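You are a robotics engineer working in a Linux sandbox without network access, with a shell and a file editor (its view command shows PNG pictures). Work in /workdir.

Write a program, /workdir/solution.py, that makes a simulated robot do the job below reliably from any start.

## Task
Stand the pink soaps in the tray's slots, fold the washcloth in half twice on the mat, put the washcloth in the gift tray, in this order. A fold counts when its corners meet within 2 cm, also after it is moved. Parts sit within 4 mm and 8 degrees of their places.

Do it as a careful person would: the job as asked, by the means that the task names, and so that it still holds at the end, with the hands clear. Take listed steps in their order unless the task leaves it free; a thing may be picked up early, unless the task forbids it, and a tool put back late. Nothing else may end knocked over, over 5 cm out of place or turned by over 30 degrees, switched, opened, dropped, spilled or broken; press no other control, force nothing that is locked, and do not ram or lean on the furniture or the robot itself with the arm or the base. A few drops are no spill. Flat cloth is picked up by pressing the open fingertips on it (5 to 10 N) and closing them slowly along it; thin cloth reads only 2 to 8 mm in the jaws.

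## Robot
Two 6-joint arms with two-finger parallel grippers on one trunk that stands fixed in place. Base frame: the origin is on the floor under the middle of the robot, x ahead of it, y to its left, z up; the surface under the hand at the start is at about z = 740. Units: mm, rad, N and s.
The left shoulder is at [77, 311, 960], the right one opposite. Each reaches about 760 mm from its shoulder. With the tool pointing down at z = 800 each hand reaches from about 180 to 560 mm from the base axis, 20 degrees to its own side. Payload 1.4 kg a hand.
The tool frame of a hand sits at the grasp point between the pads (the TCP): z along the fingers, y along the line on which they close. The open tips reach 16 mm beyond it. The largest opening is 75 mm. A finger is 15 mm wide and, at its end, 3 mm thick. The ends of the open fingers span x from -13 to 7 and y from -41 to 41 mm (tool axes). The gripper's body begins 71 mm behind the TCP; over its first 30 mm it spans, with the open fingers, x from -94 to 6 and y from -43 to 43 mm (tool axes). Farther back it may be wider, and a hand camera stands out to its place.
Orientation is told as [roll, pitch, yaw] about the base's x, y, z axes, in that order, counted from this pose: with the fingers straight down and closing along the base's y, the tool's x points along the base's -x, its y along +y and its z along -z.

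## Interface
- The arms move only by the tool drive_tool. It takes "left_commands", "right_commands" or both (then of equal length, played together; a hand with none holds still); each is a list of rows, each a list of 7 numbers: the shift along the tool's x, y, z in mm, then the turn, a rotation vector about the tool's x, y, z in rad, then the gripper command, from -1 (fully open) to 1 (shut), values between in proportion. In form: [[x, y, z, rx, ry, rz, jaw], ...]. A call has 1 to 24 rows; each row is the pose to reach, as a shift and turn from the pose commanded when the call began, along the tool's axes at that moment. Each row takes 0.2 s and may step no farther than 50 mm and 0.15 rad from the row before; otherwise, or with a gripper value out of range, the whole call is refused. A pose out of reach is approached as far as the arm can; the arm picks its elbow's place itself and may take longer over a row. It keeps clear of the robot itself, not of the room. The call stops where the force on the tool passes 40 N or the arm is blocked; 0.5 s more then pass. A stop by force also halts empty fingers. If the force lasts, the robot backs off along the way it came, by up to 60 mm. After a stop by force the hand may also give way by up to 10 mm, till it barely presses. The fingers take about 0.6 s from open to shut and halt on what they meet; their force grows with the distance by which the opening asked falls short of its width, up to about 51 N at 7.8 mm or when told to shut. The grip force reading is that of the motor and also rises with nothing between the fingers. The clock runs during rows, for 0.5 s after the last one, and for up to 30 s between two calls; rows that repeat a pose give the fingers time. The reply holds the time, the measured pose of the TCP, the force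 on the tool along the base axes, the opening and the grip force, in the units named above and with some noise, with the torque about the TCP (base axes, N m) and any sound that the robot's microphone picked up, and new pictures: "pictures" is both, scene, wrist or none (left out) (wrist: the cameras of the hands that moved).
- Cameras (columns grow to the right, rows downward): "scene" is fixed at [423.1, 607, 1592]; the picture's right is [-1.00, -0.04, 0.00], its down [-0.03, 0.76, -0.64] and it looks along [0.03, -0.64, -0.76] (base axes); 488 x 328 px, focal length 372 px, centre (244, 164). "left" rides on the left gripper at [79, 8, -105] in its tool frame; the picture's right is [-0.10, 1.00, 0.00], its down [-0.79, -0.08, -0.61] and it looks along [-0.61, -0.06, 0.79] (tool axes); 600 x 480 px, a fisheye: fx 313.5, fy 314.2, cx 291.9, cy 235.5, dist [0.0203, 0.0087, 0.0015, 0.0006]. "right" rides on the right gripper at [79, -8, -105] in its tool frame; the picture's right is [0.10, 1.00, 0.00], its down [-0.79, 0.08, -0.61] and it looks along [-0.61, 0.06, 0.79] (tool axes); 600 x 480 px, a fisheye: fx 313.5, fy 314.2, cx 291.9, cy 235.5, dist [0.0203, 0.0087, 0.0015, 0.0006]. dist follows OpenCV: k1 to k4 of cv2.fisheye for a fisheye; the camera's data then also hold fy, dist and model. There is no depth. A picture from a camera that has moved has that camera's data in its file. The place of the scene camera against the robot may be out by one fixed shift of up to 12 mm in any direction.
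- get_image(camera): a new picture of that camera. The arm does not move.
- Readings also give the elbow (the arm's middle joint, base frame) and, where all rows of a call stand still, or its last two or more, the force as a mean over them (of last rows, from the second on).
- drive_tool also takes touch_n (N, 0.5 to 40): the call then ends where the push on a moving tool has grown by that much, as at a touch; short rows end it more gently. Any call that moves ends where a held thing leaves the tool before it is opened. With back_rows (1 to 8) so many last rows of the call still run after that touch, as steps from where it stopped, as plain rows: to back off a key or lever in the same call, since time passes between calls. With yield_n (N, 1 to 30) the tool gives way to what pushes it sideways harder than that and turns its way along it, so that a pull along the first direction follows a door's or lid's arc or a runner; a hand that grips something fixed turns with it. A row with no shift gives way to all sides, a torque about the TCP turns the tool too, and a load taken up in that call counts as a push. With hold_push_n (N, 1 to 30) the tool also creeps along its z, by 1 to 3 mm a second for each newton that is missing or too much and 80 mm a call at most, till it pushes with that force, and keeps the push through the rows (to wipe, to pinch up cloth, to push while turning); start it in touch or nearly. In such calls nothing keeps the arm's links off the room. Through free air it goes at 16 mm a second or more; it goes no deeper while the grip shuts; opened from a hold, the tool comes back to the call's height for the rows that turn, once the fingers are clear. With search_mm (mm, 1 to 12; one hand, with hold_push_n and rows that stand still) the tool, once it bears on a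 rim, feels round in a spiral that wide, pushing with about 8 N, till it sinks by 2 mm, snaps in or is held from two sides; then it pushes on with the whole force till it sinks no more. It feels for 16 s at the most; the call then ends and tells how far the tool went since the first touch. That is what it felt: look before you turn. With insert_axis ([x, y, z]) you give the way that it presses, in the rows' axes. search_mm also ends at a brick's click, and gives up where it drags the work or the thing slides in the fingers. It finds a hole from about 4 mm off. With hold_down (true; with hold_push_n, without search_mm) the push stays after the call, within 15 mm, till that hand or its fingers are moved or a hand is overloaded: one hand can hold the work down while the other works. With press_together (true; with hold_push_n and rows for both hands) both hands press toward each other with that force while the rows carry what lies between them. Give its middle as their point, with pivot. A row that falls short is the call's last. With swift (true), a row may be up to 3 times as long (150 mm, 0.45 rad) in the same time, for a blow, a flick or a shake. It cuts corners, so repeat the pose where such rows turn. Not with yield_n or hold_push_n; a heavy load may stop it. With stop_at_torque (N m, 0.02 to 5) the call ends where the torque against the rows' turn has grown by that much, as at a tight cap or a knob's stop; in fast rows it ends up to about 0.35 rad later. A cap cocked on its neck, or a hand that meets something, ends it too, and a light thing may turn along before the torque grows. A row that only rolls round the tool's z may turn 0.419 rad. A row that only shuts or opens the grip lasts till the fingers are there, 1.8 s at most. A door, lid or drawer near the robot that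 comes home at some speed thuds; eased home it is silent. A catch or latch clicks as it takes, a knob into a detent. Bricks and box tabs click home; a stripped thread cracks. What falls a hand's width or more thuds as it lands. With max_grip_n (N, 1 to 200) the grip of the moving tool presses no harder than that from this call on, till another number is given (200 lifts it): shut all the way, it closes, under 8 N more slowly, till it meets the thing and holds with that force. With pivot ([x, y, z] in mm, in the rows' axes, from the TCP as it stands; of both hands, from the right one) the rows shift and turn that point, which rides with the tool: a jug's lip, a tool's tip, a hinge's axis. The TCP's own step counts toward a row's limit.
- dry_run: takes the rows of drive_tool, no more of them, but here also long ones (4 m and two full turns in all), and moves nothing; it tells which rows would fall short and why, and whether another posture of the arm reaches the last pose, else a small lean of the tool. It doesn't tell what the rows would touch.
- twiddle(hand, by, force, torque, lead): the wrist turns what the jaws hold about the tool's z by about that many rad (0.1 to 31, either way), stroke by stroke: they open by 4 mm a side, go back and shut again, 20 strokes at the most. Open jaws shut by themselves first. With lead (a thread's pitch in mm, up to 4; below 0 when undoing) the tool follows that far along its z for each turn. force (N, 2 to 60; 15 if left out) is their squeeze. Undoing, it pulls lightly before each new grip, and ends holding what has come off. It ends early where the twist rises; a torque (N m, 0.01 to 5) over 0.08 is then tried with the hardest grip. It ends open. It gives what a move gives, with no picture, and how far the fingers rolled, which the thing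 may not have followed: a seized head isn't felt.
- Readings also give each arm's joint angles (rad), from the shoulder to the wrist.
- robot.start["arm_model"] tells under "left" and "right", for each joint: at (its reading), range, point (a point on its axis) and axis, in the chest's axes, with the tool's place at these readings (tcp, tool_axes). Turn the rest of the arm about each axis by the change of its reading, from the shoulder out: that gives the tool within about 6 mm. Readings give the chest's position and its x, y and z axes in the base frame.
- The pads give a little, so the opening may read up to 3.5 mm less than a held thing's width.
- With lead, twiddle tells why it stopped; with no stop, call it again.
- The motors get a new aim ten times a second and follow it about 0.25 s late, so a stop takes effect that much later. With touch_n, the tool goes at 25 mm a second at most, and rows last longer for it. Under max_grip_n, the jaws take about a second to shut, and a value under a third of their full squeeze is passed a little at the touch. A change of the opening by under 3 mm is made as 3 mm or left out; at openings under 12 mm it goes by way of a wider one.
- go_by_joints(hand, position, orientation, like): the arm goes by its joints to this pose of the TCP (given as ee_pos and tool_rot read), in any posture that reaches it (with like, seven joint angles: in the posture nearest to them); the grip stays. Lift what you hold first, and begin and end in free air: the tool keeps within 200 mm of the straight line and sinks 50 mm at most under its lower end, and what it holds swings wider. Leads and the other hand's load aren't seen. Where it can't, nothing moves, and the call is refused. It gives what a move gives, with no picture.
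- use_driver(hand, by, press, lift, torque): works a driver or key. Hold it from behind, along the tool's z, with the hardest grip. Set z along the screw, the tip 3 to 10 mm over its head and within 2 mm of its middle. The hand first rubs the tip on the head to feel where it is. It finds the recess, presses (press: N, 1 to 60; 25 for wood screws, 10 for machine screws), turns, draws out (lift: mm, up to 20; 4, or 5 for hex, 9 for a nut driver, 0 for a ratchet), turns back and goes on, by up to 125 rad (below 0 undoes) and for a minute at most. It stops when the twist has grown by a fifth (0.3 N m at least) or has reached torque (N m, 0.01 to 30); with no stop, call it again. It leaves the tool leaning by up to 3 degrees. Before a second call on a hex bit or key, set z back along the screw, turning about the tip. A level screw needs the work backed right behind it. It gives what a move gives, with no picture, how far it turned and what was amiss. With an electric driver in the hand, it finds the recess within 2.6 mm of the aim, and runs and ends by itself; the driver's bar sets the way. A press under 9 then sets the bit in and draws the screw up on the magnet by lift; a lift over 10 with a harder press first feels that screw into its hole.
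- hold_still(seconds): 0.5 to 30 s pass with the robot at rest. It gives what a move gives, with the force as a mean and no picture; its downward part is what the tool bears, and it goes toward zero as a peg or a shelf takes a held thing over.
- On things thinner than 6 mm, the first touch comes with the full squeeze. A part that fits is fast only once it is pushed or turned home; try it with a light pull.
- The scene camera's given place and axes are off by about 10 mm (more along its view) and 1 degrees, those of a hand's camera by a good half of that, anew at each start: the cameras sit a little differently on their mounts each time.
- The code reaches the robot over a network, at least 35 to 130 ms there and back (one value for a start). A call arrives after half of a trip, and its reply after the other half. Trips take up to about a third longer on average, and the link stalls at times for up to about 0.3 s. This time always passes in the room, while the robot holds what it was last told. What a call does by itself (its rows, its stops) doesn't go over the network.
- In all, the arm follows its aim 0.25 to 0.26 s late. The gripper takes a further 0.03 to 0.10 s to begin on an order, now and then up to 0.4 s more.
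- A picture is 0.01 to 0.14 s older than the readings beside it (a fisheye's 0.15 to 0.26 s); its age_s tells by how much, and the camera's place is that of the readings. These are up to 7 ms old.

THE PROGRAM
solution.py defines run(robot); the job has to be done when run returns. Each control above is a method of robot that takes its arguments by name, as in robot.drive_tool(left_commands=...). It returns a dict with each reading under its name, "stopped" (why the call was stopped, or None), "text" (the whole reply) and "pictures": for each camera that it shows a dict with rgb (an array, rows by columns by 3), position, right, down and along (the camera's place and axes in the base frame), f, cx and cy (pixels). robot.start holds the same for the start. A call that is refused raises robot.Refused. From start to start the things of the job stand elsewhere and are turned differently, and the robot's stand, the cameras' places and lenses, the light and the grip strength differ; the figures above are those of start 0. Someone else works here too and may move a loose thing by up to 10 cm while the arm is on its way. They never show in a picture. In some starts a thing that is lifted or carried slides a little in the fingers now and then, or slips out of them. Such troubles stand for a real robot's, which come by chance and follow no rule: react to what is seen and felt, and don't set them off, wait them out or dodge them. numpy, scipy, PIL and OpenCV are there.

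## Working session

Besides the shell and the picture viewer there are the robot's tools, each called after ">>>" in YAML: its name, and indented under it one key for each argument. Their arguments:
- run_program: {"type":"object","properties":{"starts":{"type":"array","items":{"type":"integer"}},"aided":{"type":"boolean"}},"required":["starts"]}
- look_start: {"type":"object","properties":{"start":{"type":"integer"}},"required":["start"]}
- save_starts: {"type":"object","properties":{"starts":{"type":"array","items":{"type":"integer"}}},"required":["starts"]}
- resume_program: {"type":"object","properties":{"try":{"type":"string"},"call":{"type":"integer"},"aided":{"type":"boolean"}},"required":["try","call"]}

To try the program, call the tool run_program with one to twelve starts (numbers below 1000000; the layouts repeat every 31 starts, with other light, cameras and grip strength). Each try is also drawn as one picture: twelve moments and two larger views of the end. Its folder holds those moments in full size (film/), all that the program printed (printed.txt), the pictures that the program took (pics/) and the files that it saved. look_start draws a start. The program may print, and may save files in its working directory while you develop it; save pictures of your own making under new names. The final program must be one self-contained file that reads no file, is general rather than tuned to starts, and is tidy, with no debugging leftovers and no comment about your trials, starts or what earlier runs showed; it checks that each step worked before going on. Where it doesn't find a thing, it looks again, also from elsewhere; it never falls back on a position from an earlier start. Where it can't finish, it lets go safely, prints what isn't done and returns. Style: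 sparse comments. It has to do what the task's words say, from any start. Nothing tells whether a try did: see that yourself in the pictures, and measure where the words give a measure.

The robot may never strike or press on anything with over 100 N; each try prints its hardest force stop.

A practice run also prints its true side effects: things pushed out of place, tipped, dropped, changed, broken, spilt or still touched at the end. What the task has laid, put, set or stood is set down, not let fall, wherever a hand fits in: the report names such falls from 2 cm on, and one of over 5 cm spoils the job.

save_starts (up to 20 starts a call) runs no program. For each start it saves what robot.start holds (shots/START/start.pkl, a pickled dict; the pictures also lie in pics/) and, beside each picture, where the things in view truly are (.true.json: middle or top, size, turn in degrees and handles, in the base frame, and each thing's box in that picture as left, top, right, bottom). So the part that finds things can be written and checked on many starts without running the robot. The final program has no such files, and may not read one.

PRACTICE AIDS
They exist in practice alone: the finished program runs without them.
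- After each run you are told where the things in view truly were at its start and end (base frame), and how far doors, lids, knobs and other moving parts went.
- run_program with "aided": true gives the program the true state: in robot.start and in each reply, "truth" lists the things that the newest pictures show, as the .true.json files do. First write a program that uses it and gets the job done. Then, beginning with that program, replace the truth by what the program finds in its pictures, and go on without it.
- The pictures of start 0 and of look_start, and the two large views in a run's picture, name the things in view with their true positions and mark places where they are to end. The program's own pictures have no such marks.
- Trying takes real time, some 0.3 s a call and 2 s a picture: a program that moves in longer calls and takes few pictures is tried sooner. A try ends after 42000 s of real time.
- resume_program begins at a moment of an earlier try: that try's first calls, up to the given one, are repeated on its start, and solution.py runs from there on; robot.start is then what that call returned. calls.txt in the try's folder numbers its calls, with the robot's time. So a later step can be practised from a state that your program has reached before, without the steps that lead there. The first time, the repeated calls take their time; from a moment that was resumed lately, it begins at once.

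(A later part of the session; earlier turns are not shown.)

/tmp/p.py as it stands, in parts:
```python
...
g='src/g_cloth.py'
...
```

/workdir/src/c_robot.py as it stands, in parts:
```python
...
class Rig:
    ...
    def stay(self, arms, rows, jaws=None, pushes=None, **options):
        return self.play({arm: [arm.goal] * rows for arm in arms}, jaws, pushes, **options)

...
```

```bash
cd /workdir && python3 dev/sum.py 079 080 081 082 083 084 085 087 089 094 096 | python3 -c "
import sys,re
for l in sys.stdin:
    name=l.split()[0]
    for m in re.finditer(r'F2 (.*?)(UNFOLD|DONE \d+|TROUBLE|$)',l):
        print(name, re.sub(r'@\d+','',m.group(1)), m.group(2))
"
```

```text
079_55 Q26 (24.3) ~ (21.5) ~ (19.0)  UNFOLD
079_55 Q23 (21.2) ~ (16.3) ~ (15.4) stow16 T12 (11.8)  DONE 12
079_62 Q23 (19.3) ~ (17.8) ~ (14.7) stow20 T20 (15.3)  DONE 20
079_64 Q23 (20.2) ~ (20.6) ~ (19.1) ~ (18.4)  UNFOLD
079_64 Q21 (21.0) ~ (14.0) stow12 T13 (11.1)  DONE 13
079_71 Q15 (12.3) stow15 T12 (8.9)  DONE 12
079_73 Q19 (17.9) ~ (14.5) ~ (12.9) <the folded washcloth can't be brought > Q16 (13.0) <the folded washcloth can't be brought > Q16 (12.8) <the folded washcloth can't be brought >  UNFOLD
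079_73 Q17 (16.8) ~ (14.7) <the folded washcloth can't be brought > Q16 (14.9) <the folded washcloth can't be brought > Q16 (15.4) <the folded washcloth can't be brought >  UNFOLD
079_73 Q21 (21.9) ~ (13.9) <the folded washcloth can't be brought > Q13 (10.2) <the folded washcloth can't be brought > Q13 (9.9) <the folded washcloth can't be brought >  UNFOLD
079_73 Q26 (27.3) ~ (15.2) <the folded washcloth can't be brought > Q14 (17.4) <the folded washcloth can't be brought > Q14 (16.7) ~ <a corner of the washcloth can't be mad>  UNFOLD
079_73 Q17 (15.6) ~ (13.4) <the folded washcloth can't be brought > Q14 (12.6) <the folded washcloth can't be brought > Q14 (13.7) <the folded washcloth can't be brought >  UNFOLD
079_77 Q17 (53.1) ~ (14.0) stow15 T17 (14.6)  DONE 17
080_86 Q18 (18.5) ~ (13.3) stow15 T15 (13.6)  DONE 15
080_93 Q21 (23.8) ~ (17.6) ~ (22.9) ~ (18.4)  UNFOLD
080_93 Q19 (18.9) ~ (21.6) ~ (18.9)  UNFOLD
080_93 Q17 (16.1) ~ (13.1) stow12 T13 (14.0)  DONE 13
080_99 Q14 (15.7) ~ (16.4) ~ (21.1)  UNFOLD
080_99 Q17 (16.8) ~ (19.0) ~ (15.5) stow16 T13 (13.1)  DONE 13
081_42 Q14 (15.6) ~ (7.2) stow10 T20 (15.8)  DONE 20
082_32 Q23 (23.5) ~ (15.6) stow15 T19 (19.5) ~ (20.2) ~ (12.3) ~ (17.7)  UNFOLD
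082_32 Q14 (17.1) ~ (15.6) stow14 T27 (26.0) ~ (26.0) ~ <a corner of the washcloth can't be mad> T27 (25.9) ~ (26.0) ~ (25.5) ~ <a corner of the washcloth can't be mad> T27 (26.7) ~ (26.5) ~ (26.8) ~ (28.0)  UNFOLD
082_32 Q9 (10.7) stow9 T19 (23.0) ~ (20.5) ~ <a corner of the washcloth can't be mad> T12 (17.3)  DONE 12
082_39 Q9 (13.9) stow9 T15 (14.6) ~ (14.4) ~ (14.3) ~ (14.9)  UNFOLD
082_39 Q17 (19.3) ~ (17.8) ~ (18.3)  UNFOLD
082_50 Q16 (15.7) ~ (15.0) stow14 T26 (27.3) ~ (25.2) ~ (14.3) ~ (9.2)  UNFOLD
082_50 Q17 (20.3) ~ (15.5) stow14 T12 (11.6)  DONE 12
084_128 Q25 (25.5) ~ Q27 (30.3) ~ Q27 (30.2)  UNFOLD
084_128 Q17 (19.3) ~ Q18 (18.8) ~ Q20 (22.6)  UNFOLD
084_128 Q14 (14.0) ~ Q13 (14.8) stow13 ! T13 (12.6)  DONE 13
084_131 Q12 (13.7) stow12 ! T26 (23.8) ~ T24 (20.4) ~ T22 <a corner of the washcloth can't be mad> T22 <a corner of the washcloth can't be mad> T22 (22.8) ~ T22 (18.6)  UNFOLD
084_131  TROUBLE
084_136 Q14 (18.5) ~ Q20 (24.9) ~ Q16 (19.1)  UNFOLD
084_136 Q16 (15.2) ~ Q14 (14.9) stow14 T14 (15.0)  DONE 14
084_147 Q15 (15.2) ~ Q13 (12.9) stow13 ! T13 (12.6)  DONE 13
084_149 Q15 (17.2) ~ Q14 (17.6) stow14 T20 (14.2)  DONE 20
085_129 Q18 (21.3) ~ Q9 (12.5) stow9 T7 (10.4)  DONE 7
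085_134 Q18 (22.9) ~ Q12 (14.0) stow12 T14 (14.8)  DONE 14
085_137 Q8 (13.6) ~ Q11 (13.6) stow11 T17 (22.0) ~ T17 (11.4)  DONE 17
085_140 Q19 (20.8) ~ Q16 (16.6) stow16 T19 (13.4)  DONE 19
085_141 Q13 (15.5) ~ Q13 (13.6) stow13 T14 (10.4)  DONE 14
085_142 Q14 (16.7) ~ Q18 (19.2)  UNFOLD
085_142 Q11 (10.7) stow11 T12 (10.0)  DONE 12
089_144 Q17 (19.2)  UNFOLD
094_174 Q16 (17.4) stow16 T14 (17.4)  DONE 14
094_175 Q9 (12.5) stow9 T17 (19.0) ~ T18 (17.4)  DONE 18
094_176 Q18 (19.1) ~ Q26 (27.6) ~ Q21 (21.3) ~ Q24 (25.8)  UNFOLD
094_176 Q15 (18.4)  UNFOLD
094_178 Q13 (13.7) ~ Q12 (14.0) stow12 T15 (15.8)  DONE 15
094_184 Q13 (15.4) ~ Q14 (16.9) stow14 T15 (17.5)  DONE 15
094_185 Q9 (10.9) stow9 T11 (11.7)  DONE 11
096_174 Q15 (19.6) ~ Q16 (18.9)  UNFOLD
096_174 Q14 (16.5) ~ Q18 (20.1) ~ Q18 (20.5) ~ Q18 (20.7)  UNFOLD
096_176 Q16 (15.5) ~ Q18 (20.9)  UNFOLD
096_176 Q13 (11.2) stow13 T14 (16.3)  DONE 14
096_46 Q13 (15.6) ~ Q15 (16.6) ~ Q16 (17.2) ~ Q25 (24.6)  UNFOLD
096_46 Q16 (16.6) ~ Q11 (14.8) stow11 T9 (14.8)  UNFOLD
```

```bash
cd /workdir && cat src/f_cloth_plan.py
```

```text
# ---------------------------------------------------------------- planning the hands' ways with the cloth

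LEANS = np.radians([-20, -10, 0, 10, 20, 30, 40, 46, 52])
# Cloth is set down this far short of its place, so that being dragged there draws it smooth.
RUN_UP = 60.0
DRAG_HALF = np.array([170.0, 90.0])
FIRST_FOLD_OFFSET = 6.5
# The second fold lands a little short, as its top layer can be drawn out but hardly pushed back.
SECOND_FOLD_LANDING = 103.0
# The inner layer creeps out in the second fold; set back by this much at the end that is carried, it does so at both ends alike.
END_LEDGE = 13.0
# The ledges along the open side, at the end that is carried and at the one that stays, where it shows the bottom corner.
SIDE_LEDGES = np.array([-1.0, 2.5])
# A stroked layer springs back by about this much along x and y: if drawn outward, and if pushed inward.
SPRING = np.array([[3.5, 8.5], [9.0, 8.5]])
# The topmost corner curls up, so it lies farther in than it looks.
CURL = np.array([0.0, 2.5])
# On the way into the tray the top layer draws back from the bottom corner by about this much.
RETREAT = 4.5
ALLOWED_SPREAD = 18.0
IF_NEED_BE_NARROWLY = (4, 1, -2)


class Grip:
    """A way of taking cloth. The fingers are set down `opening` apart within a `tolerance`, press with `force` and shut on `layers`.

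    With a tilt, the outer finger stands lower, on the mat, and sweeps the cloth's end up to the inner one.
    The hand may take so many `turns` about the vertical, and `stiffness` is the cost of twisting what it holds.
    The stops head from the inner finger to the outer one.
    """

    def __init__(self, opening, force, tilt, layers, tolerance, release=45, bracing=0.0, turns=2, stiffness=8.0):
        self.opening, self.force, self.tilt, self.layers, self.tolerance = opening, force, tilt, layers, tolerance
        self.release, self.bracing = release, bracing
        self.turn, self.lean = np.array(list(itertools.product(np.arange(turns) * 2 * np.pi / turns, LEANS))).T
        twist, askew = np.abs(wrap(self.turn - self.turn[:, None])), np.abs(wrap(self.turn, np.pi))[:, None]
        self.change = stiffness * (3 * twist ** 2 + (self.lean - self.lean[:, None]) ** 2) + 2 * askew ** 2
        self.change[(twist > 1.7) | (askew > 0.6)] = np.inf

    def postures(self, stops):
        """For each way of holding the hand, the stops as rows of x, y, z, yaw, lean and roll."""
        x, y, z, closing = np.moveaxis(stops, -1, 0)[..., None, :]
        turn, lean = self.turn[:, None], self.lean[:, None]
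        return np.stack(np.broadcast_arrays(x, y, z, closing + turn - np.pi / 2, lean, -self.tilt * np.cos(turn)), -1)

    def opened(self, row, width):
        """The row from which the fingers, at that width, shut onto the given one."""
        if not self.tilt:
            return row
        return row + np.r_[direction(self.outward(row)) * (max(width, 8) / 2 - 4), np.sin(self.tilt) * max(width, 8) / 2, 0, 0, 0]

    def parted(self, row, width, height):
        """A row like the opened one, but raised, and with the hand swung from the wrist, which may be near a wall."""
        swing = np.sign(row[5]) * (width / 2 - 4) / (WRIST_TO_TCP[2] + FINGER_REACH)
        return raised(self.opened(row, width), height) - np.r_[np.zeros(5), swing]

    @staticmethod
    def outward(row):
        return row[3] - np.sign(row[5]) * np.pi / 2

    def slide(self, arm, row):
        """How far the fingers are, sideways, from where they would shut onto a row."""
        return at_height(arm.tip - to_world(fingers_at(self.opened(row, arm.width)), FINGERTIP), 0)

    def snag(self, mat, stops):
        """From 0 to 1, how likely the outer finger is to run into the mat's edge."""
        def inset(reach):
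            points = stops[..., :3] + reach * np.concatenate([direction(stops[..., 3]), 0 * stops[..., :1]], -1)
            return MAT_HALF - np.abs(to_local(mat, points)[..., :2]).max(-1)

        return np.clip(np.minimum(18 - inset(self.opening - 4), 22 + inset(4)) / 15, 0, 1) ** 2


CORNER_GRIP = Grip(50, 7, 0.1, 1, 6, bracing=0.3, turns=12, stiffness=0.12)
EDGE_GRIP = Grip(45, 7, 0.0, 1, 1.0)
END_GRIP = Grip(62, 6, 0.14, 2, 8, release=40, bracing=0.58)
STACK_GRIP = Grip(58, 7, 0.22, 4, 8, release=58, bracing=0.68)
STROKE = Grip(30, 3, 0.0, 2, 20)
TOP_GRIP = Grip(54, 10, 0.0, 3, 8, turns=12, stiffness=0.12)
WALL_GRIP = Grip(30, 0, 0.0, 0, 2, stiffness=1000.0)


def fingers_at(rows):
    """The tool's poses with the lowest edge of the shut fingertips at these rows."""
    R = rot_z(rows[..., 3]) @ rot_x(rows[..., 5]) @ rot_y(-rows[..., 4]) @ TOOL_DOWN
    return rows[..., :3] - turned(R, FINGERTIP) + 7.5 * np.abs(R[..., 2:, 0]) * UP, R


def raised(row, by):
    return row + np.r_[by * UP, 0, 0, 0]


def in_between(rows, count=4):
    marks = np.linspace(0, len(rows) - 1, count * (len(rows) - 1) + 1)
    return np.array([np.interp(marks, np.arange(len(rows)), column) for column in rows.T]).T


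class Task:
    """What one hand is to do: take the cloth and lift it through some stops, then lead it through others."""

    def __init__(self, arm, grip, take, lead):
        self.arm, self.grip, self.start = arm, grip, take[..., 0, :]
        self.take, self.lead = grip.postures(take), grip.postures(lead)
        self.take_costs, self.lead_costs = self.strain(self.take), self.strain(self.lead)

    def strain(self, rows):
        margin = self.arm.margin(fingers_at(rows)).min(-1)
        return np.where(margin > 0.06, 0.5 * self.grip.lean ** 2 + 4 * np.maximum(0.35 - margin, 0), np.inf)

    def cost(self):
        return ((self.take_costs[..., :, None] + self.grip.change).min(-2) + self.lead_costs).min(-1)

    def routes(self, rig, things, count, clearance):
        """The easiest routes that are in reach and clear of things: cost, rows and joint angles."""
        arm, grip, found = self.arm, self.grip, []
        costs = self.take_costs[:, None] + grip.change + self.lead_costs
        for _ in range(12 * count):
            take, lead = np.unravel_index(costs.argmin(), costs.shape)
            if len(found) == count or costs[take, lead] > 6:
                break
            rows = np.vstack([self.take[take], self.lead[lead]])
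            bearing = np.unwrap(heading(rows[:, :2] - arm_base(arm.side)[:2]))
            rows[:, 3] = bearing + wrap(rows[:, 3] - bearing)
            start = grip.opened(rows[0], grip.opening)
            poses = fingers_at(np.vstack([raised(start, 70), start, in_between(rows), raised(rows[-1], 70)]))
            q, fine = arm.joints(poses), arm.leeway(poses) > 0.03
            if fine.all():
                centres, radii = arm.body(q, grip.opening)
                fine = rig.room((centres + np.where(radii > 0, 0, 18)[:, None] * UP, radii), things) > clearance
                fine &= rig.room((centres, radii), things, floor=0) > clearance
            if fine.all():
                found.append((costs[take, lead], rows, q))
                costs[np.ix_(grip.turn == grip.turn[take], grip.turn == grip.turn[lead])] += 0.3
            if not fine[:2].all():
                costs[take] = np.inf
            if not fine[-4:].all():
                costs[:, lead] = np.inf
            costs[take, lead] = np.inf
        return found


def joint_cost(tasks):
    """The cost of two hands' tasks, with what it costs where one hand is in the other arm's way."""
    cost = sum(task.cost() for task in tasks)
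    for mine, other in (tasks, tasks[::-1]):
        base = arm_base(other.arm.side)[:2]
        for rows in ("take", "lead"):
            hand, reach = (getattr(task, rows)[..., 0, :, :2] - base for task in (mine, other))
            along = np.clip((hand * reach).sum(-1) / (reach * reach).sum(-1), 0, 1)
            cost = cost + np.maximum(190 - norm(hand - along[..., None] * reach).min(-1), 0) / 40
    return cost


def plan_tasks(rig, tasks, things, clearance):
    """The easiest routes for one hand or for two at once: their cost and each arm's rows; None if there are none."""
    choices = [task.routes(rig, things, 1 if len(tasks) == 1 else 8, clearance) for task in tasks]
    for choice in sorted(itertools.product(*choices), key=lambda routes: sum(route[0] for route in routes)):
        joints = {task.arm: route[2] for task, route in zip(tasks, choice)}
        if rig.gap({**rig.rests, **joints}).min() > 30:
            return sum(route[0] for route in choice), {task.arm: route[1] for task, route in zip(tasks, choice)}
    return None


def cheapest(count, options, costs):
    order = np.argsort(costs)[:count]
    return options[order], costs[order]


def best_plan(rig, options, costs, tasks_for, things, clearances=(4,)):
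    """Of the cheapest options, the first that the hands can carry out: its cost, itself and their rows; None if none."""
    for clearance, index in itertools.product(clearances, np.argsort(costs)[:25]):
        plan = plan_tasks(rig, tasks_for(options[index]), things, clearance) if np.isfinite(costs[index]) else None
        if plan:
            note('  plan', getattr(options[index], 'name', options[index]), 'cost', costs[index], plan[0], clearance, [(a.name, np.degrees(r[[0, -1], 3:5]).round().tolist()) for a, r in plan[1].items()])  #dev
            return costs[index], options[index], plan[1]
    return None


def corner_stops(corner, lift):
    place, inward, _ = corner
    return placed([*place[:2], inward, 1], [[30, 0, 0, np.pi], [30, 0, lift, np.pi]], place[2])


def spreading(arm, corner, flat, hand):
    """A corner's way while the cloth is hung up by two and laid out along the frame's x axis.

    The cloth turns over unless the frame is of the given hand.
    """
    way = [(-RUN_UP - 140, 116, 275), (-RUN_UP - 115, 116, 225), (-RUN_UP - 35, 116, 150), (20, 118, 75), (115, 122, 28), (115, 122, 12)]
    lead = placed(flat, [(x, arm.side * y, z, arm.side * np.pi / 4) for x, y, z in way])
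    lead[..., 3] += np.pi * (np.asarray(flat)[..., 3:] != hand)
    return Task(arm, CORNER_GRIP, corner_stops(corner, 110), lead)


def dragging(arm, grip, corner, frame, lift):
    """The way of a part of the cloth by which one hand draws the rest along the frame's x axis."""
    way = [(DRAG_HALF[0] - 20 - lift, lift), (DRAG_HALF[0] - 10 - 0.5 * lift, 0.5 * lift), (DRAG_HALF[0], 14)]
    return Task(arm, grip, corner_stops(corner, min(lift, 110)), placed(frame, [(x, 0, z, 0) for x, z in way]))


def first_fold(arm, flat, half):
    """Lifted by the ends of its middle line, the cloth hangs doubled; it is laid along the frame's x axis."""
    x, y = -FIRST_FOLD_OFFSET, arm.side * (CLOTH_HALF - 18)
    take = placed(flat, [(x, y, 0, 0), (x, y, 150, 0)])
    way = [(-125, 150), (-110, 122), (-55, 85), (5, 46), (54, 12)]
    return Task(arm, EDGE_GRIP, take, placed(half, [(along, y, z, 0) for along, z in way]))


def second_fold(arm, half, farther=0.0):
    """The end on the frame's y axis is carried over in an arc onto the other."""
    arc = [(-9, 4 + 86 * np.cos(t), 86 * np.sin(t)) for t in np.radians([25, 55, 90, 125, 150])]
    stops = placed(half, [(x, y, z, np.pi / 2) for x, y, z in [(-8, CLOTH_HALF - 44, 0), *arc, (-10, -SECOND_FOLD_LANDING - farther, 26)]])
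    return Task(arm, END_GRIP, stops[..., :2, :], stops[..., 2:, :])


def trailing(first, last, behind=70.0):
    """Stops from one to another along which what trails the fingers follows them smoothly, and the cost of its bends."""
    first, last = (stop[..., None, :] for stop in np.broadcast_arrays(first, last))
    (a, u), (b, v) = ((stop[..., :2] - behind * direction(stop[..., 3]), direction(stop[..., 3])) for stop in (first, last))
    t, span = np.linspace(0, 1, 8)[:, None], norm(b - a)[..., None]
    points = a + (3 - 2 * t) * t ** 2 * (b - a) + span * t * (1 - t) * ((1 - t) * u - t * v)
    tangents = unit(6 * t * (1 - t) * (b - a) + span * ((1 - t) * (1 - 3 * t) * u - t * (2 - 3 * t) * v))
    stops = np.concatenate([points + behind * tangents, first[..., 2:3] + t * (last - first)[..., 2:3], heading(tangents)[..., None]], -1)
    return stops, 3.5 * (wrap(np.diff(heading(tangents))) ** 2).sum(-1)


def stowing_stops(quarter, bed, tray):
    take = placed(quarter, [(0, y, height, np.pi / 2) for y, height in ((29, 0), (29, 22), (31, 64))])
    way = (-45, 61), (0, 44), (34, 26), (43, 16), (43, 9)
    return take, placed(bed, [(0, y, height, np.pi / 2) for y, height in way], tray[0][2] + TRAY_FLOOR)


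def stowing_cost(arm, quarter, bed, tray):
    take, lead = stowing_stops(quarter, bed, tray)
    over_soaps = direction(lead[..., 0, 3]) @ tray[1][:2, 0] < -0.5
    return Task(arm, STACK_GRIP, take, lead).cost() + trailing(take[..., -1, :], lead[..., 0, :])[1] + over_soaps


def into_tray(arm, quarter, bed, tray):
    """The stack is drawn by its closed end over the rim or the soaps into the tray. Its layers would part if it hung."""
    take, lead = stowing_stops(quarter, bed, tray)
    way = trailing(take[-1], lead[0])[0][1:-1]
    x, y, _ = to_local(tray, way[:, :3]).T
    way[:, 2] += np.interp(box_distance(x - SLOT_X, y, [SLOT_HALF[0], BED_HALF[1]]), [55, 90], [28, 0])
    return Task(arm, STACK_GRIP, take, np.vstack([way, lead]))
```

```bash
cd /workdir && cat > dev/t104.py <<'EOF'
# quarter measurements, strokes and stows in order
import glob,re,sys
for pat in sys.argv[1:]:
  for f in sorted(glob.glob('/workdir/runs/%s*/log.txt'%pat)):
    on=False
    for l in open(f):
        t=re.sub(r'^\[\d+ \d+s\] ','',l.rstrip())
        if t.startswith('FOLD 2'): on=True; print(f.split('/')[-2])
        if t.startswith(('UNFOLD','CLOTH DONE')): on=False; print('    ',t[:10])
        if not on: continue
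        if t.startswith(('QUARTER','IN TRAY')): tag=t[0]+re.search(r'span (\d+)',t).group(1)
        if t.startswith('  seen'):
            P=[tuple(round(float(x)) for x in g.split()) for g in re.findall(r'\[(.*?)\]',t)]
            print('  ',tag,' '.join('%d,%d'%(-p[0],-p[1]) for p in P),'| true',' '.join('%s,%s'%(a,b) for a,b in re.findall(r'\(-(\d+),-(\d+),',t)),end=' ')
        if t.startswith('  spread'): print(re.sub(r'\s+',' ',t[9:]))
        if t.startswith('stroked'): print('      ~',re.sub(r'\s+',' ',' '.join(re.findall(r'\[.*?\]',t)[1:3])))
EOF
python3 dev/t104.py 096 094 085
```

```text
096_start174
   Q15 64,66 65,60 62,77 73,77 73,77 | true 65,62 62,71 71,75 61,67 19.6 [3.05 0. ]
      ~ [12. 0.] [3.15 1.93]
   Q16 63,62 69,54 66,72 75,72 75,72 | true 69,56 67,65 74,71 62,62 18.9 [0. 1.31]
     UNFOLD
096_start174
   Q14 71,61 69,63 66,77 73,68 68,77 | true 71,65 66,76 71,66 69,62 16.5 [ 3. -3.89]
      ~ [ 8. -11.] [1.65 0.08]
   Q18 62,68 68,59 65,79 69,63 63,79 | true 70,62 63,78 67,70 63,69 20.1 [-1.22 2.29]
      ~ [-3. 10.] [1.43 1.19]
   Q18 68,65 66,61 64,81 66,74 62,81 | true 68,64 61,80 64,72 66,65 20.5 [2.1 0. ]
      ~ [11. 0.] [2.34 2.27]
   Q18 71,64 71,60 68,81 75,64 68,81 | true 73,63 66,79 69,71 68,64 20.7 [0.97 0. ]
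     UNFOLD
096_start176
   Q16 64,62 62,66 60,77 64,77 64,77 | true 61,68 60,74 62,78 62,61 15.5 [ 0.96 -7.03]
      ~ [ 2. -15.] [ 2.02 -0.52]
   Q18 65,65 65,60 63,80 64,80 64,80 | true 64,61 62,72 64,80 64,63 20.9 [0. 0.]
     UNFOLD
096_start176
   Q13 65,62 62,67 63,73 64,72 63,73 | true 62,69 62,74 63,72 64,61 11.2 [ 0.67 -7.26]
   I14 74,52 67,62 69,68 75,63 69,68 | true 74,58 71,64 65,68 70,55 16.3 [ 3.89 -11.67]
     CLOTH DONE
096_start46
   Q13 64,63 62,64 56,76 64,65 59,76 | true 63,65 61,73 59,77 62,64 15.6 [ 2.31 -4.11]
      ~ [ 7. -12.] [ 3.17 -0.98]
   Q15 65,63 64,61 58,76 63,76 63,76 | true 65,62 62,71 60,76 62,64 16.6 [ 2.04 -0.68]
      ~ [11. -3.] [ 5.83 -0.87]
   Q16 66,57 69,58 63,73 69,59 63,73 | true 70,59 66,68 64,73 65,62 17.2 [ 0. -3.17]
      ~ [ 0. -12.] [ 1.03 -0.48]
   Q25 69,63 71,53 64,77 72,54 65,77 | true 73,53 68,68 66,77 68,65 24.6 [0. 3.69]
     UNFOLD
096_start46
   Q16 65,60 65,63 62,76 70,67 62,76 | true 65,64 61,75 69,64 64,59 16.6 [ 2.84 -5.27]
      ~ [ 7. -13.] [ 1.09 -0.87]
   Q11 65,64 68,59 64,73 70,69 65,73 | true 67,61 64,72 69,67 62,64 14.8 [0.28 0. ]
   I9 65,55 69,51 66,66 71,63 67,66 | true 73,64 67,68 72,64 67,59 14.8 [0. 0.]
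     UNFOLD
094_start174
   Q16 57,65 65,64 58,80 63,64 59,80 | true 63,66 60,73 59,81 56,66 17.4 [-0.84 -1.21]
   I14 69,59 71,57 65,73 69,73 69,73 | true 66,72 70,66 68,74 67,60 17.4 [ 0.37 -0.16]
     CLOTH DONE
094_start175
   Q9 69,63 68,60 65,73 70,69 68,73 | true 69,62 68,70 70,66 68,61 12.5 [ 0.93 -0.15]
   I17 71,52 69,58 66,70 68,67 66,70 | true 67,67 65,71 65,67 70,55 19.0 [ 1.88 -8.58]
      ~ [ 4. -17.] [-0.15 -0.98]
   I18 69,56 68,60 65,72 65,72 65,72 | true 66,68 63,72 63,68 69,55 17.4 [ 1.2 -7.1]
     CLOTH DONE
094_start176
   Q18 66,62 65,68 60,80 63,80 63,80 | true 64,69 57,79 61,79 63,62 19.1 [ 1.09 -8.63]
      ~ [ 2. -17.] [1.3 0.2]
   Q26 65,64 67,56 62,82 65,66 60,82 | true 66,56 60,71 61,82 66,64 27.6 [0. 1.7]
      ~ [ 0. 10.] [0.31 1.41]
   Q21 63,61 65,61 60,81 59,81 59,81 | true 64,61 58,74 59,82 64,64 21.3 [ 0. -2.06]
      ~ [ 0. -11.] [ 0.16 -0.41]
   Q24 68,66 67,58 63,84 69,68 64,84 | true 66,59 61,73 63,83 68,65 25.8 [0.53 0.88]
     UNFOLD
094_start176
   Q15 64,68 66,62 62,81 67,80 67,81 | true 68,64 65,75 68,79 65,69 18.4 [1.4 0. ]
     UNFOLD
094_start178
   Q13 61,63 64,66 61,77 66,67 62,77 | true 67,68 62,76 63,77 62,63 13.7 [ 0. -5.81]
      ~ [ 0. -14.] [-0.96 -1.43]
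   Q12 65,63 68,62 65,76 67,75 67,76 | true 71,63 66,74 67,74 67,64 14.0 [ 0. -0.99]
   I15 68,55 69,57 66,71 69,71 69,71 | true 67,68 64,73 67,73 66,59 15.8 [ 0. -4.33]
     CLOTH DONE
094_start184
   Q13 62,62 64,62 61,77 66,66 62,77 | true 64,65 60,73 60,76 59,63 15.4 [ 0. -3.19]
      ~ [ 0. -12.] [-1.08 -0.39]
   Q14 67,61 67,56 64,73 66,73 66,73 | true 67,58 64,69 63,72 64,62 16.9 [0.67 0. ]
   I15 68,50 66,50 63,67 69,61 63,67 | true 66,62 61,67 59,68 65,54 17.5 [ 3.54 -2.44]
     CLOTH DONE
094_start185
   Q9 70,63 67,59 67,70 71,62 68,70 | true 68,60 70,69 69,67 73,61 10.9 [0.86 0. ]
   I11 70,61 68,54 68,65 72,64 72,65 | true 67,54 68,65 66,63 67,62 11.7 [0. 0.31]
     CLOTH DONE
085_start129
   Q18 68,54 70,66 67,76 69,70 66,76 | true 67,70 65,75 65,66 67,57 21.3 [ 0. -14.33]
      ~ [ 0. -23.] [-0.69 -0.84]
   Q9 69,63 68,61 65,73 67,73 67,73 | true 66,65 63,73 64,69 67,66 12.5 [ 0.43 -0.65]
   I7 74,49 69,48 66,55 74,55 74,55 | true 73,52 71,58 71,52 72,51 10.4 [ 4.44 -1.42]
     CLOTH DONE
085_start134
   Q18 64,69 66,55 62,77 68,77 68,77 | true 65,55 62,65 68,73 62,69 22.9 [2.86 7.57]
      ~ [ 6. 16.] [2.81 1.47]
   Q12 62,65 69,62 65,75 68,75 68,75 | true 68,61 65,71 68,73 61,65 14.0 [0. 0.]
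   I14 67,50 70,54 66,63 73,63 73,63 | true 72,64 69,65 71,63 66,51 14.8 [ 1.37 -7.26]
     CLOTH DONE
085_start137
   Q8 63,58 62,63 58,71 63,71 62,71 | true 63,65 61,69 60,70 59,62 13.6 [ 2.91 -6.95]
      ~ [ 6. -15.] [ 0.57 -0.81]
   Q11 65,64 68,57 65,70 71,61 68,70 | true 69,59 67,67 65,69 62,66 13.6 [0. 0.91]
   I17 70,69 69,69 66,78 80,61 71,78 | true 78,62 74,73 71,77 69,71 22.0 [ 2.03 -2.62]
      ~ [ 8. -9.] [1.42 0.3 ]
   I17 65,62 68,65 65,74 70,69 65,74 | true 72,60 67,71 64,75 62,69 11.4 [ 0. -5.09]
     CLOTH DONE
085_start140
   Q19 70,65 70,55 70,76 70,76 70,76 | true 72,56 72,62 69,76 70,66 20.8 [0. 3.27]
      ~ [ 0. 12.] [1.02 1.61]
   Q16 67,60 70,58 70,74 69,62 66,74 | true 72,59 72,63 69,75 70,62 16.6 [ 0. -0.66]
   I19 70,59 66,60 67,72 70,61 67,72 | true 71,56 69,59 65,74 67,63 13.4 [ 2.92 -4.03]
     CLOTH DONE
085_start141
   Q13 63,62 66,66 63,78 72,72 65,78 | true 68,66 63,76 70,70 62,63 15.5 [ 0. -5.95]
      ~ [ 0. -14.] [-0.42 -0.22]
   Q13 62,67 64,63 60,76 69,72 62,76 | true 66,63 61,75 68,70 62,66 13.6 [1.3 0. ]
   I14 63,62 69,60 66,69 67,70 67,69 | true 68,59 62,72 66,71 62,65 10.4 [ 0. -0.52]
     CLOTH DONE
085_start142
   Q14 70,59 67,66 66,75 70,75 71,75 | true 67,66 69,72 70,73 71,59 16.7 [ 0. -9.96]
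      ~ [ 0. -18.] [ 0.3 -1.29]
   Q18 70,62 66,59 65,78 68,78 68,78 | true 66,59 68,69 68,77 72,62 19.2 [0.18 0. ]
     UNFOLD
085_start142
   Q11 66,64 65,61 61,71 70,71 70,71 | true 68,61 64,71 71,69 67,65 10.7 [3.49 0. ]
   I12 68,51 69,54 65,59 74,56 65,59 | true 64,49 63,61 73,57 66,55 10.0 [ 1.69 -6. ]
     CLOTH DONE
```

```bash
cd /workdir && python3 dev/t104.py 081 082 083 084 | grep -B1 -A2 "^   I" | grep -v "^--\|CLOTH DONE\|_start" | cut -c1-120
```

```text
   Q14 64,66 67,65 68,72 68,72 | true 70,65 65,73 70,71 68,65 7.2
   I20 85,48 78,60 86,50 78,63 | true 71,66 67,66 74,64 81,52 15.8
   Q23 56,71 60,69 52,82 62,71 54,82 | true 64,71 56,83 60,75 58,72 15.6
   I19 69,55 72,63 64,72 71,54 64,72 | true 70,60 63,73 67,64 68,54 19.5
      ~ [ 1. -16.] [-0.09 -1.18]
   I19 68,68 69,78 61,87 67,80 61,87 | true 67,74 60,88 63,79 64,70 20.2
      ~ [ 5. -18.] [ 0.13 -1.44]
   I19 59,85 66,87 58,96 62,87 58,96 | true 61,89 53,100 56,95 57,85 12.3
      ~ [ 0. -11.] [-0.43 -0.05]
   I19 60,95 51,91 43,100 59,99 43,100 | true 59,95 54,99 54,97 55,90 17.7
     UNFOLD
   Q14 57,63 60,61 56,76 68,68 58,76 | true 66,63 70,67 60,75 59,62 15.6
   I27 42,66 52,71 49,82 67,64 49,82 | true 64,62 52,69 45,80 37,67 26.0
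      ~ [ -5. -12.] [-0.39 -1.28]
   I27 41,75 51,81 47,92 65,74 47,92 | true 64,74 52,81 44,91 37,78 26.0
      ~ [ -4. -14.] [ 0.46 -1.44]
   I27 46,65 56,68 53,79 69,59 53,79 | true 67,58 55,67 48,78 41,65 25.9
      ~ [ -6. -10.] [ 0.1 -0.17]
   I27 44,74 56,77 52,88 70,69 52,88 | true 68,68 56,76 49,87 42,75 26.0
      ~ [-8. -6.] [-0.87 -1.3 ]
   I27 47,79 58,82 54,94 72,75 54,94 | true 71,75 59,83 51,92 44,80 25.5
      ~ [ -6. -10.] [-0.15 -0.54]
   I27 50,64 59,68 55,79 74,60 55,79 | true 71,59 60,68 53,78 47,65 26.7
      ~ [ -3. -11.] [ 0.73 -1.27]
   I27 49,73 57,77 54,88 72,69 54,88 | true 70,69 58,78 50,87 46,75 26.5
      ~ [ -2. -12.] [ 0.7 -0.97]
   I27 48,80 53,82 49,93 71,78 49,93 | true 69,78 56,88 47,95 44,82 26.8
      ~ [ 0. -11.] [-0.24 -1.04]
   I27 50,75 53,85 49,96 73,81 49,96 | true 68,83 55,92 46,99 41,87 28.0
     UNFOLD
   Q9 60,66 61,64 61,74 64,74 64,74 | true 59,66 61,73 61,72 58,65 10.7
   I19 72,48 67,65 68,71 78,59 70,71 | true 79,60 72,67 71,52 68,70 23.0
      ~ [ 5. -25.] [ 0.46 -1.42]
   I19 67,73 59,86 59,92 74,83 59,92 | true 76,83 70,87 67,76 63,87 20.5
      ~ [ 11. -20.] [ 1.65 -0.55]
   I12 77,42 67,45 68,51 83,52 84,51 | true 84,52 79,53 76,48 72,53 17.3
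   Q9 59,65 63,63 58,76 64,76 64,76 | true 63,66 58,74 62,75 60,66 13.9
   I15 73,44 73,49 68,58 76,58 77,58 | true 71,59 68,62 75,59 75,49 14.6
      ~ [ 10. -11.] [ 1.76 -0.11]
   I15 62,55 70,60 65,69 64,69 65,69 | true 62,69 60,73 67,71 66,59 14.4
      ~ [ -0. -13.] [ 2.16 -1.44]
   I15 67,67 73,71 68,80 70,81 69,80 | true 65,80 62,83 69,82 70,69 14.3
      ~ [ 0. -13.] [ 2.06 -1.58]
   I15 70,71 73,77 68,86 70,86 71,86 | true 66,85 63,87 69,86 72,75 14.9
     UNFOLD
   Q16 64,62 66,59 62,71 68,65 57,71 | true 62,62 55,73 66,66 65,63 15.0
   I26 79,56 63,64 59,72 79,54 59,72 | true 69,71 60,76 71,70 79,58 27.3
      ~ [ 25. -12.] [ 1.09 -0.98]
   I26 56,71 41,80 37,88 56,71 37,88 | true 48,86 39,89 50,83 58,73 25.2
      ~ [ 24. -12.] [0.84 0.37]
   I26 36,82 34,86 29,94 36,84 29,94 | true 29,97 20,101 30,96 37,87 14.3
      ~ [ 10. -11.] [ 0.82 -0.66]
   I26 31,95 31,92 27,100 28,99 27,100 | true 27,102 20,102 27,101 32,95 9.2
     UNFOLD
   Q17 68,65 69,63 66,78 68,78 68,78 | true 63,64 61,78 64,78 65,67 15.5
   I12 72,62 71,61 68,72 72,72 72,72 | true 76,63 72,73 73,74 73,68 11.6
   Q13 58,60 60,60 56,75 61,65 55,75 | true 60,65 54,75 57,64 55,62 14.8 [0. 0.]
   I13 67,56 72,59 68,69 75,65 68,69 | true 76,69 69,73 66,60 67,62 12.6 [-0.3 -2.35]
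   Q12 66,62 75,60 71,73 75,64 70,73 | true 76,63 70,73 70,68 65,63 13.7 [-3.84 0. ]
   I26 60,59 72,61 68,70 84,54 73,70 | true 84,57 73,73 66,72 59,65 23.8 [-5.97 -1.84]
      ~ [-9. -4.] [-0.86 -0.41]
   I24 61,59 72,62 68,71 81,55 71,71 | true 82,58 71,74 63,71 59,65 20.4 [-5.17 -3.18]
      ~ [-8. -8.] [-0.43 0.41]
   I22 67,62 72,65 68,74 84,58 76,74 | true 83,60 74,76 67,74 64,67 22.8 [ 0. -3.6]
      ~ [ 0. -12.] [0.74 0.08]
   I22 61,61 72,61 68,70 78,54 71,70 | true 79,58 70,73 63,72 61,66 18.6 [-5.38 0. ]
     UNFOLD
   Q14 67,61 68,61 64,75 65,75 65,75 | true 68,62 60,73 68,75 68,63 14.9 [0. 0.]
   I14 72,54 72,58 68,69 72,69 72,69 | true 69,69 61,68 69,68 69,56 15.0 [ 0. -4.13]
   Q13 63,62 68,61 65,73 72,64 65,73 | true 67,61 63,72 72,63 64,61 12.9 [0. 0.]
   I13 66,59 68,63 65,72 74,64 65,72 | true 65,64 60,74 69,67 64,62 12.6 [ 1.43 -4.12]
   Q14 64,62 68,60 62,76 70,76 70,76 | true 72,63 63,73 72,73 66,62 17.6 [0. 0.]
   I20 68,55 75,57 68,69 68,69 68,69 | true 62,70 53,73 65,71 64,56 14.2 [ 0. -1.96]
```

```bash
cd /workdir && cat > dev/t105.py <<'EOF'
# layer gaps right after fold 2 and through the stow, by corner identity
import glob,re,sys,numpy as np
np.set_printoptions(precision=1,suppress=True,linewidth=200)
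def C(t): return np.array([[int(x) for x in g] for g in re.findall(r'\((-?\d+),(-?\d+),(-?\d+)\)',t[t.index('C ('):])],float)
F,S=[],[]
for pat in sys.argv[1:]:
  for f in sorted(glob.glob('/workdir/runs/%s*/log.txt'%pat)):
    st=None
    for l in open(f):
        t=re.sub(r'^\[\d+ \d+s\] ','',l.rstrip())
        if 'C (' not in t: continue
        if t.startswith('FOLD 2'):
            c=C(t); stay=np.flatnonzero(c[:,1]<0); go=np.flatnonzero(c[:,1]>0)
            if len(stay)!=2: continue
            order=np.r_[stay[np.argsort(c[stay,2])],go[np.argsort(-c[go,2])]]; h=c[order]; st='f'
        elif t.startswith('QUARTER') and st=='f':
            q=-C(t)[order]; st='q'
            F.append([h[3,1]-h[2,1],h[0,1]-h[1,1],q[2,1]-q[3,1],q[1,1]-q[0,1],q[3,1]-q[0,1],*(q[1:,0]-q[0,0])]); print(f.split('/')[-2],np.array(F[-1]))
        elif t.startswith('STOW') and st=='q': s=-C(t)[order]; st='s'
        elif t.startswith('IN TRAY') and st=='s':
            e=-C(t)[order]; st=None; d=(e-s)[:,:2]; d-=d[1:3].mean(0); S.append(d.T.ravel()); print('        stow',S[-1])
F=np.array(F); S=np.array(S)
print('ledge carried, stay | a b T-B | x: L2 L3 T1');print(F.mean(0),F.std(0),sep='\n')
print('stow x B L2 L3 T1, y B L2 L3 T1');print(S.mean(0),S.std(0),sep='\n')
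np.savez('/workdir/ck/gaps.npz',F=F,S=S)
EOF
python3 dev/t105.py 082 084 085 089 094 096
```

```text
082_start32 [ 15.  13.   6.  10. -13.  -8.  -2.  -5.]
        stow [-1.   0.   0.   3.  -0.5  0.5 -0.5 -7.5]
082_start32 [16. 11.  3. 12.  1. -6.  4. -2.]
        stow [14.5  1.5 -1.5 -5.5 -4.5  1.5 -1.5  1.5]
082_start32 [12. 11.  7.  7. -1.  2.  2. -1.]
        stow [11.  2. -2.  4. -2. -2.  2. -9.]
082_start39 [12.  8.  9.  8.  0. -5. -1. -3.]
        stow [-3.5 -1.5  1.5  3.5  7.   2.  -2.  -3. ]
082_start39 [13. 14. 11. 11.  6. -4. -2. -3.]
082_start50 [15. 11.  6. 10. -4. -7.  4.  1.]
        stow [ 2.   0.   0.   9.   5.5 -0.5  0.5 -8.5]
082_start50 [ 9. 12. 13.  9. -8. -1.  2.  1.]
        stow [ 3.   1.  -1.  -2.   3.5 -0.5  0.5  5.5]
084_start128 [13. 12.  2. 12. -8. -8.  7.  7.]
084_start128 [15. 12.  5. 12.  0. -4.  2.  7.]
084_start128 [13. 10.  1. 10. -3. -6. -2.  0.]
        stow [ 4.  3. -3.  0.  7.  1. -1.  3.]
084_start131 [ 13.  10.   5.  10.   0.  -6.  -6. -11.]
        stow [ 8.5  3.5 -3.5 -5.5 -8.  -2.   2.   0. ]
084_start136 [12.  8. 14.  6. -3. -6. -3. -1.]
084_start136 [16. 10. 14. 10. -2. -8.  1.  3.]
        stow [ 0.  0.  0.  0. 13.  1. -1. -1.]
084_start147 [13. 14.  4. 11. -4. -3.  5. -4.]
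        stow [ 1.  0.  0.  3.  0. -1.  1. -2.]
084_start149 [ 9. 10. 15.  7. -8. -9.  0. -5.]
        stow [-1.5 -1.5  1.5  6.5  8.   1.  -1.  -5. ]
085_start129 [ 10.   7.   9.   5. -13.  -2.  -2.   0.]
        stow [-0.5  0.5 -0.5 -2.5  3.   1.  -1.   1. ]
085_start134 [14. 11.  4. 10. 14. -3.  3. -3.]
        stow [ 0.5  0.5 -0.5  1.5 11.   2.  -2.  -6. ]
085_start137 [10.  7.  8.  4. -3. -2. -3. -4.]
        stow [ 2.5  0.5 -0.5  0.5 -4.  -1.   1.  -2. ]
085_start140 [ 8.  8. 10.  6. 10.  0. -3. -2.]
        stow [ 2.5  0.5 -0.5  0.5 -0.5 -1.5  1.5  3.5]
085_start141 [12. 13.  7. 10. -3. -5.  2. -6.]
        stow [ 2.5  1.5 -1.5  0.5 -3.  -2.   2.   0. ]
085_start142 [ 8.  7. 14.  6. -7.  2.  3.  4.]
085_start142 [14. 12.  4. 10.  4. -4.  3. -1.]
        stow [-4.5 -1.5  1.5 -1.5 -1.   1.  -1.   1. ]
089_start144 [ 8. 11. 13.  3.  4.  0.  0.  2.]
094_start174 [13. 12. 15.  7.  0. -3. -4. -7.]
        stow [-6.5  0.5 -0.5  1.5 13.   0.   0.   1. ]
094_start175 [16. 11.  5.  8. -1. -1.  1. -1.]
        stow [ 2.  1. -1.  6.  4.  0.  0. -7.]
094_start176 [14. 14. 17. 10. -7. -7. -3. -1.]
094_start176 [14. 13. 10. 11.  5. -3.  0. -3.]
094_start178 [12. 12. 14.  8. -5. -5. -4. -5.]
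        stow [-3. -1.  1.  0.  6.  0.  0. -4.]
094_start184 [14. 11. 13.  8. -2. -4. -4. -5.]
        stow [ 2.5  0.5 -0.5  4.5  7.   1.  -1.  -5. ]
094_start185 [16. 11.  6.  9.  1.  2.  1.  5.]
        stow [ 1.5  0.5 -0.5 -3.5 -2.   0.   0.   5. ]
096_start174 [14. 14.  8.  9.  5. -3.  6. -4.]
096_start174 [15. 13.  4. 11. -3. -5.  0. -2.]
096_start176 [12.  8. 17.  6. -7. -1.  1.  1.]
096_start176 [ 9.  7. 11.  5. -8.  0.  1.  2.]
        stow [ 6.5  3.5 -3.5  0.5 -4.  -3.   3.   1. ]
096_start46 [10.  8. 13.  8. -1. -2. -4. -1.]
096_start46 [12. 10.  5. 11. -5. -4.  4. -1.]
        stow [ 3.   0.   0.   2.   6.5 -0.5  0.5 -1.5]
ledge carried, stay | a b T-B | x: L2 L3 T1
[12.5 10.7  8.9  8.6 -1.9 -3.6  0.2 -1.3]
[2.4 2.2 4.5 2.3 5.7 2.9 3.1 3.7]
stow x B L2 L3 T1, y B L2 L3 T1
[ 2.   0.6 -0.6  1.1  2.7 -0.1  0.1 -1.6]
[4.6 1.4 1.4 3.5 5.7 1.3 1.3 4.1]
```

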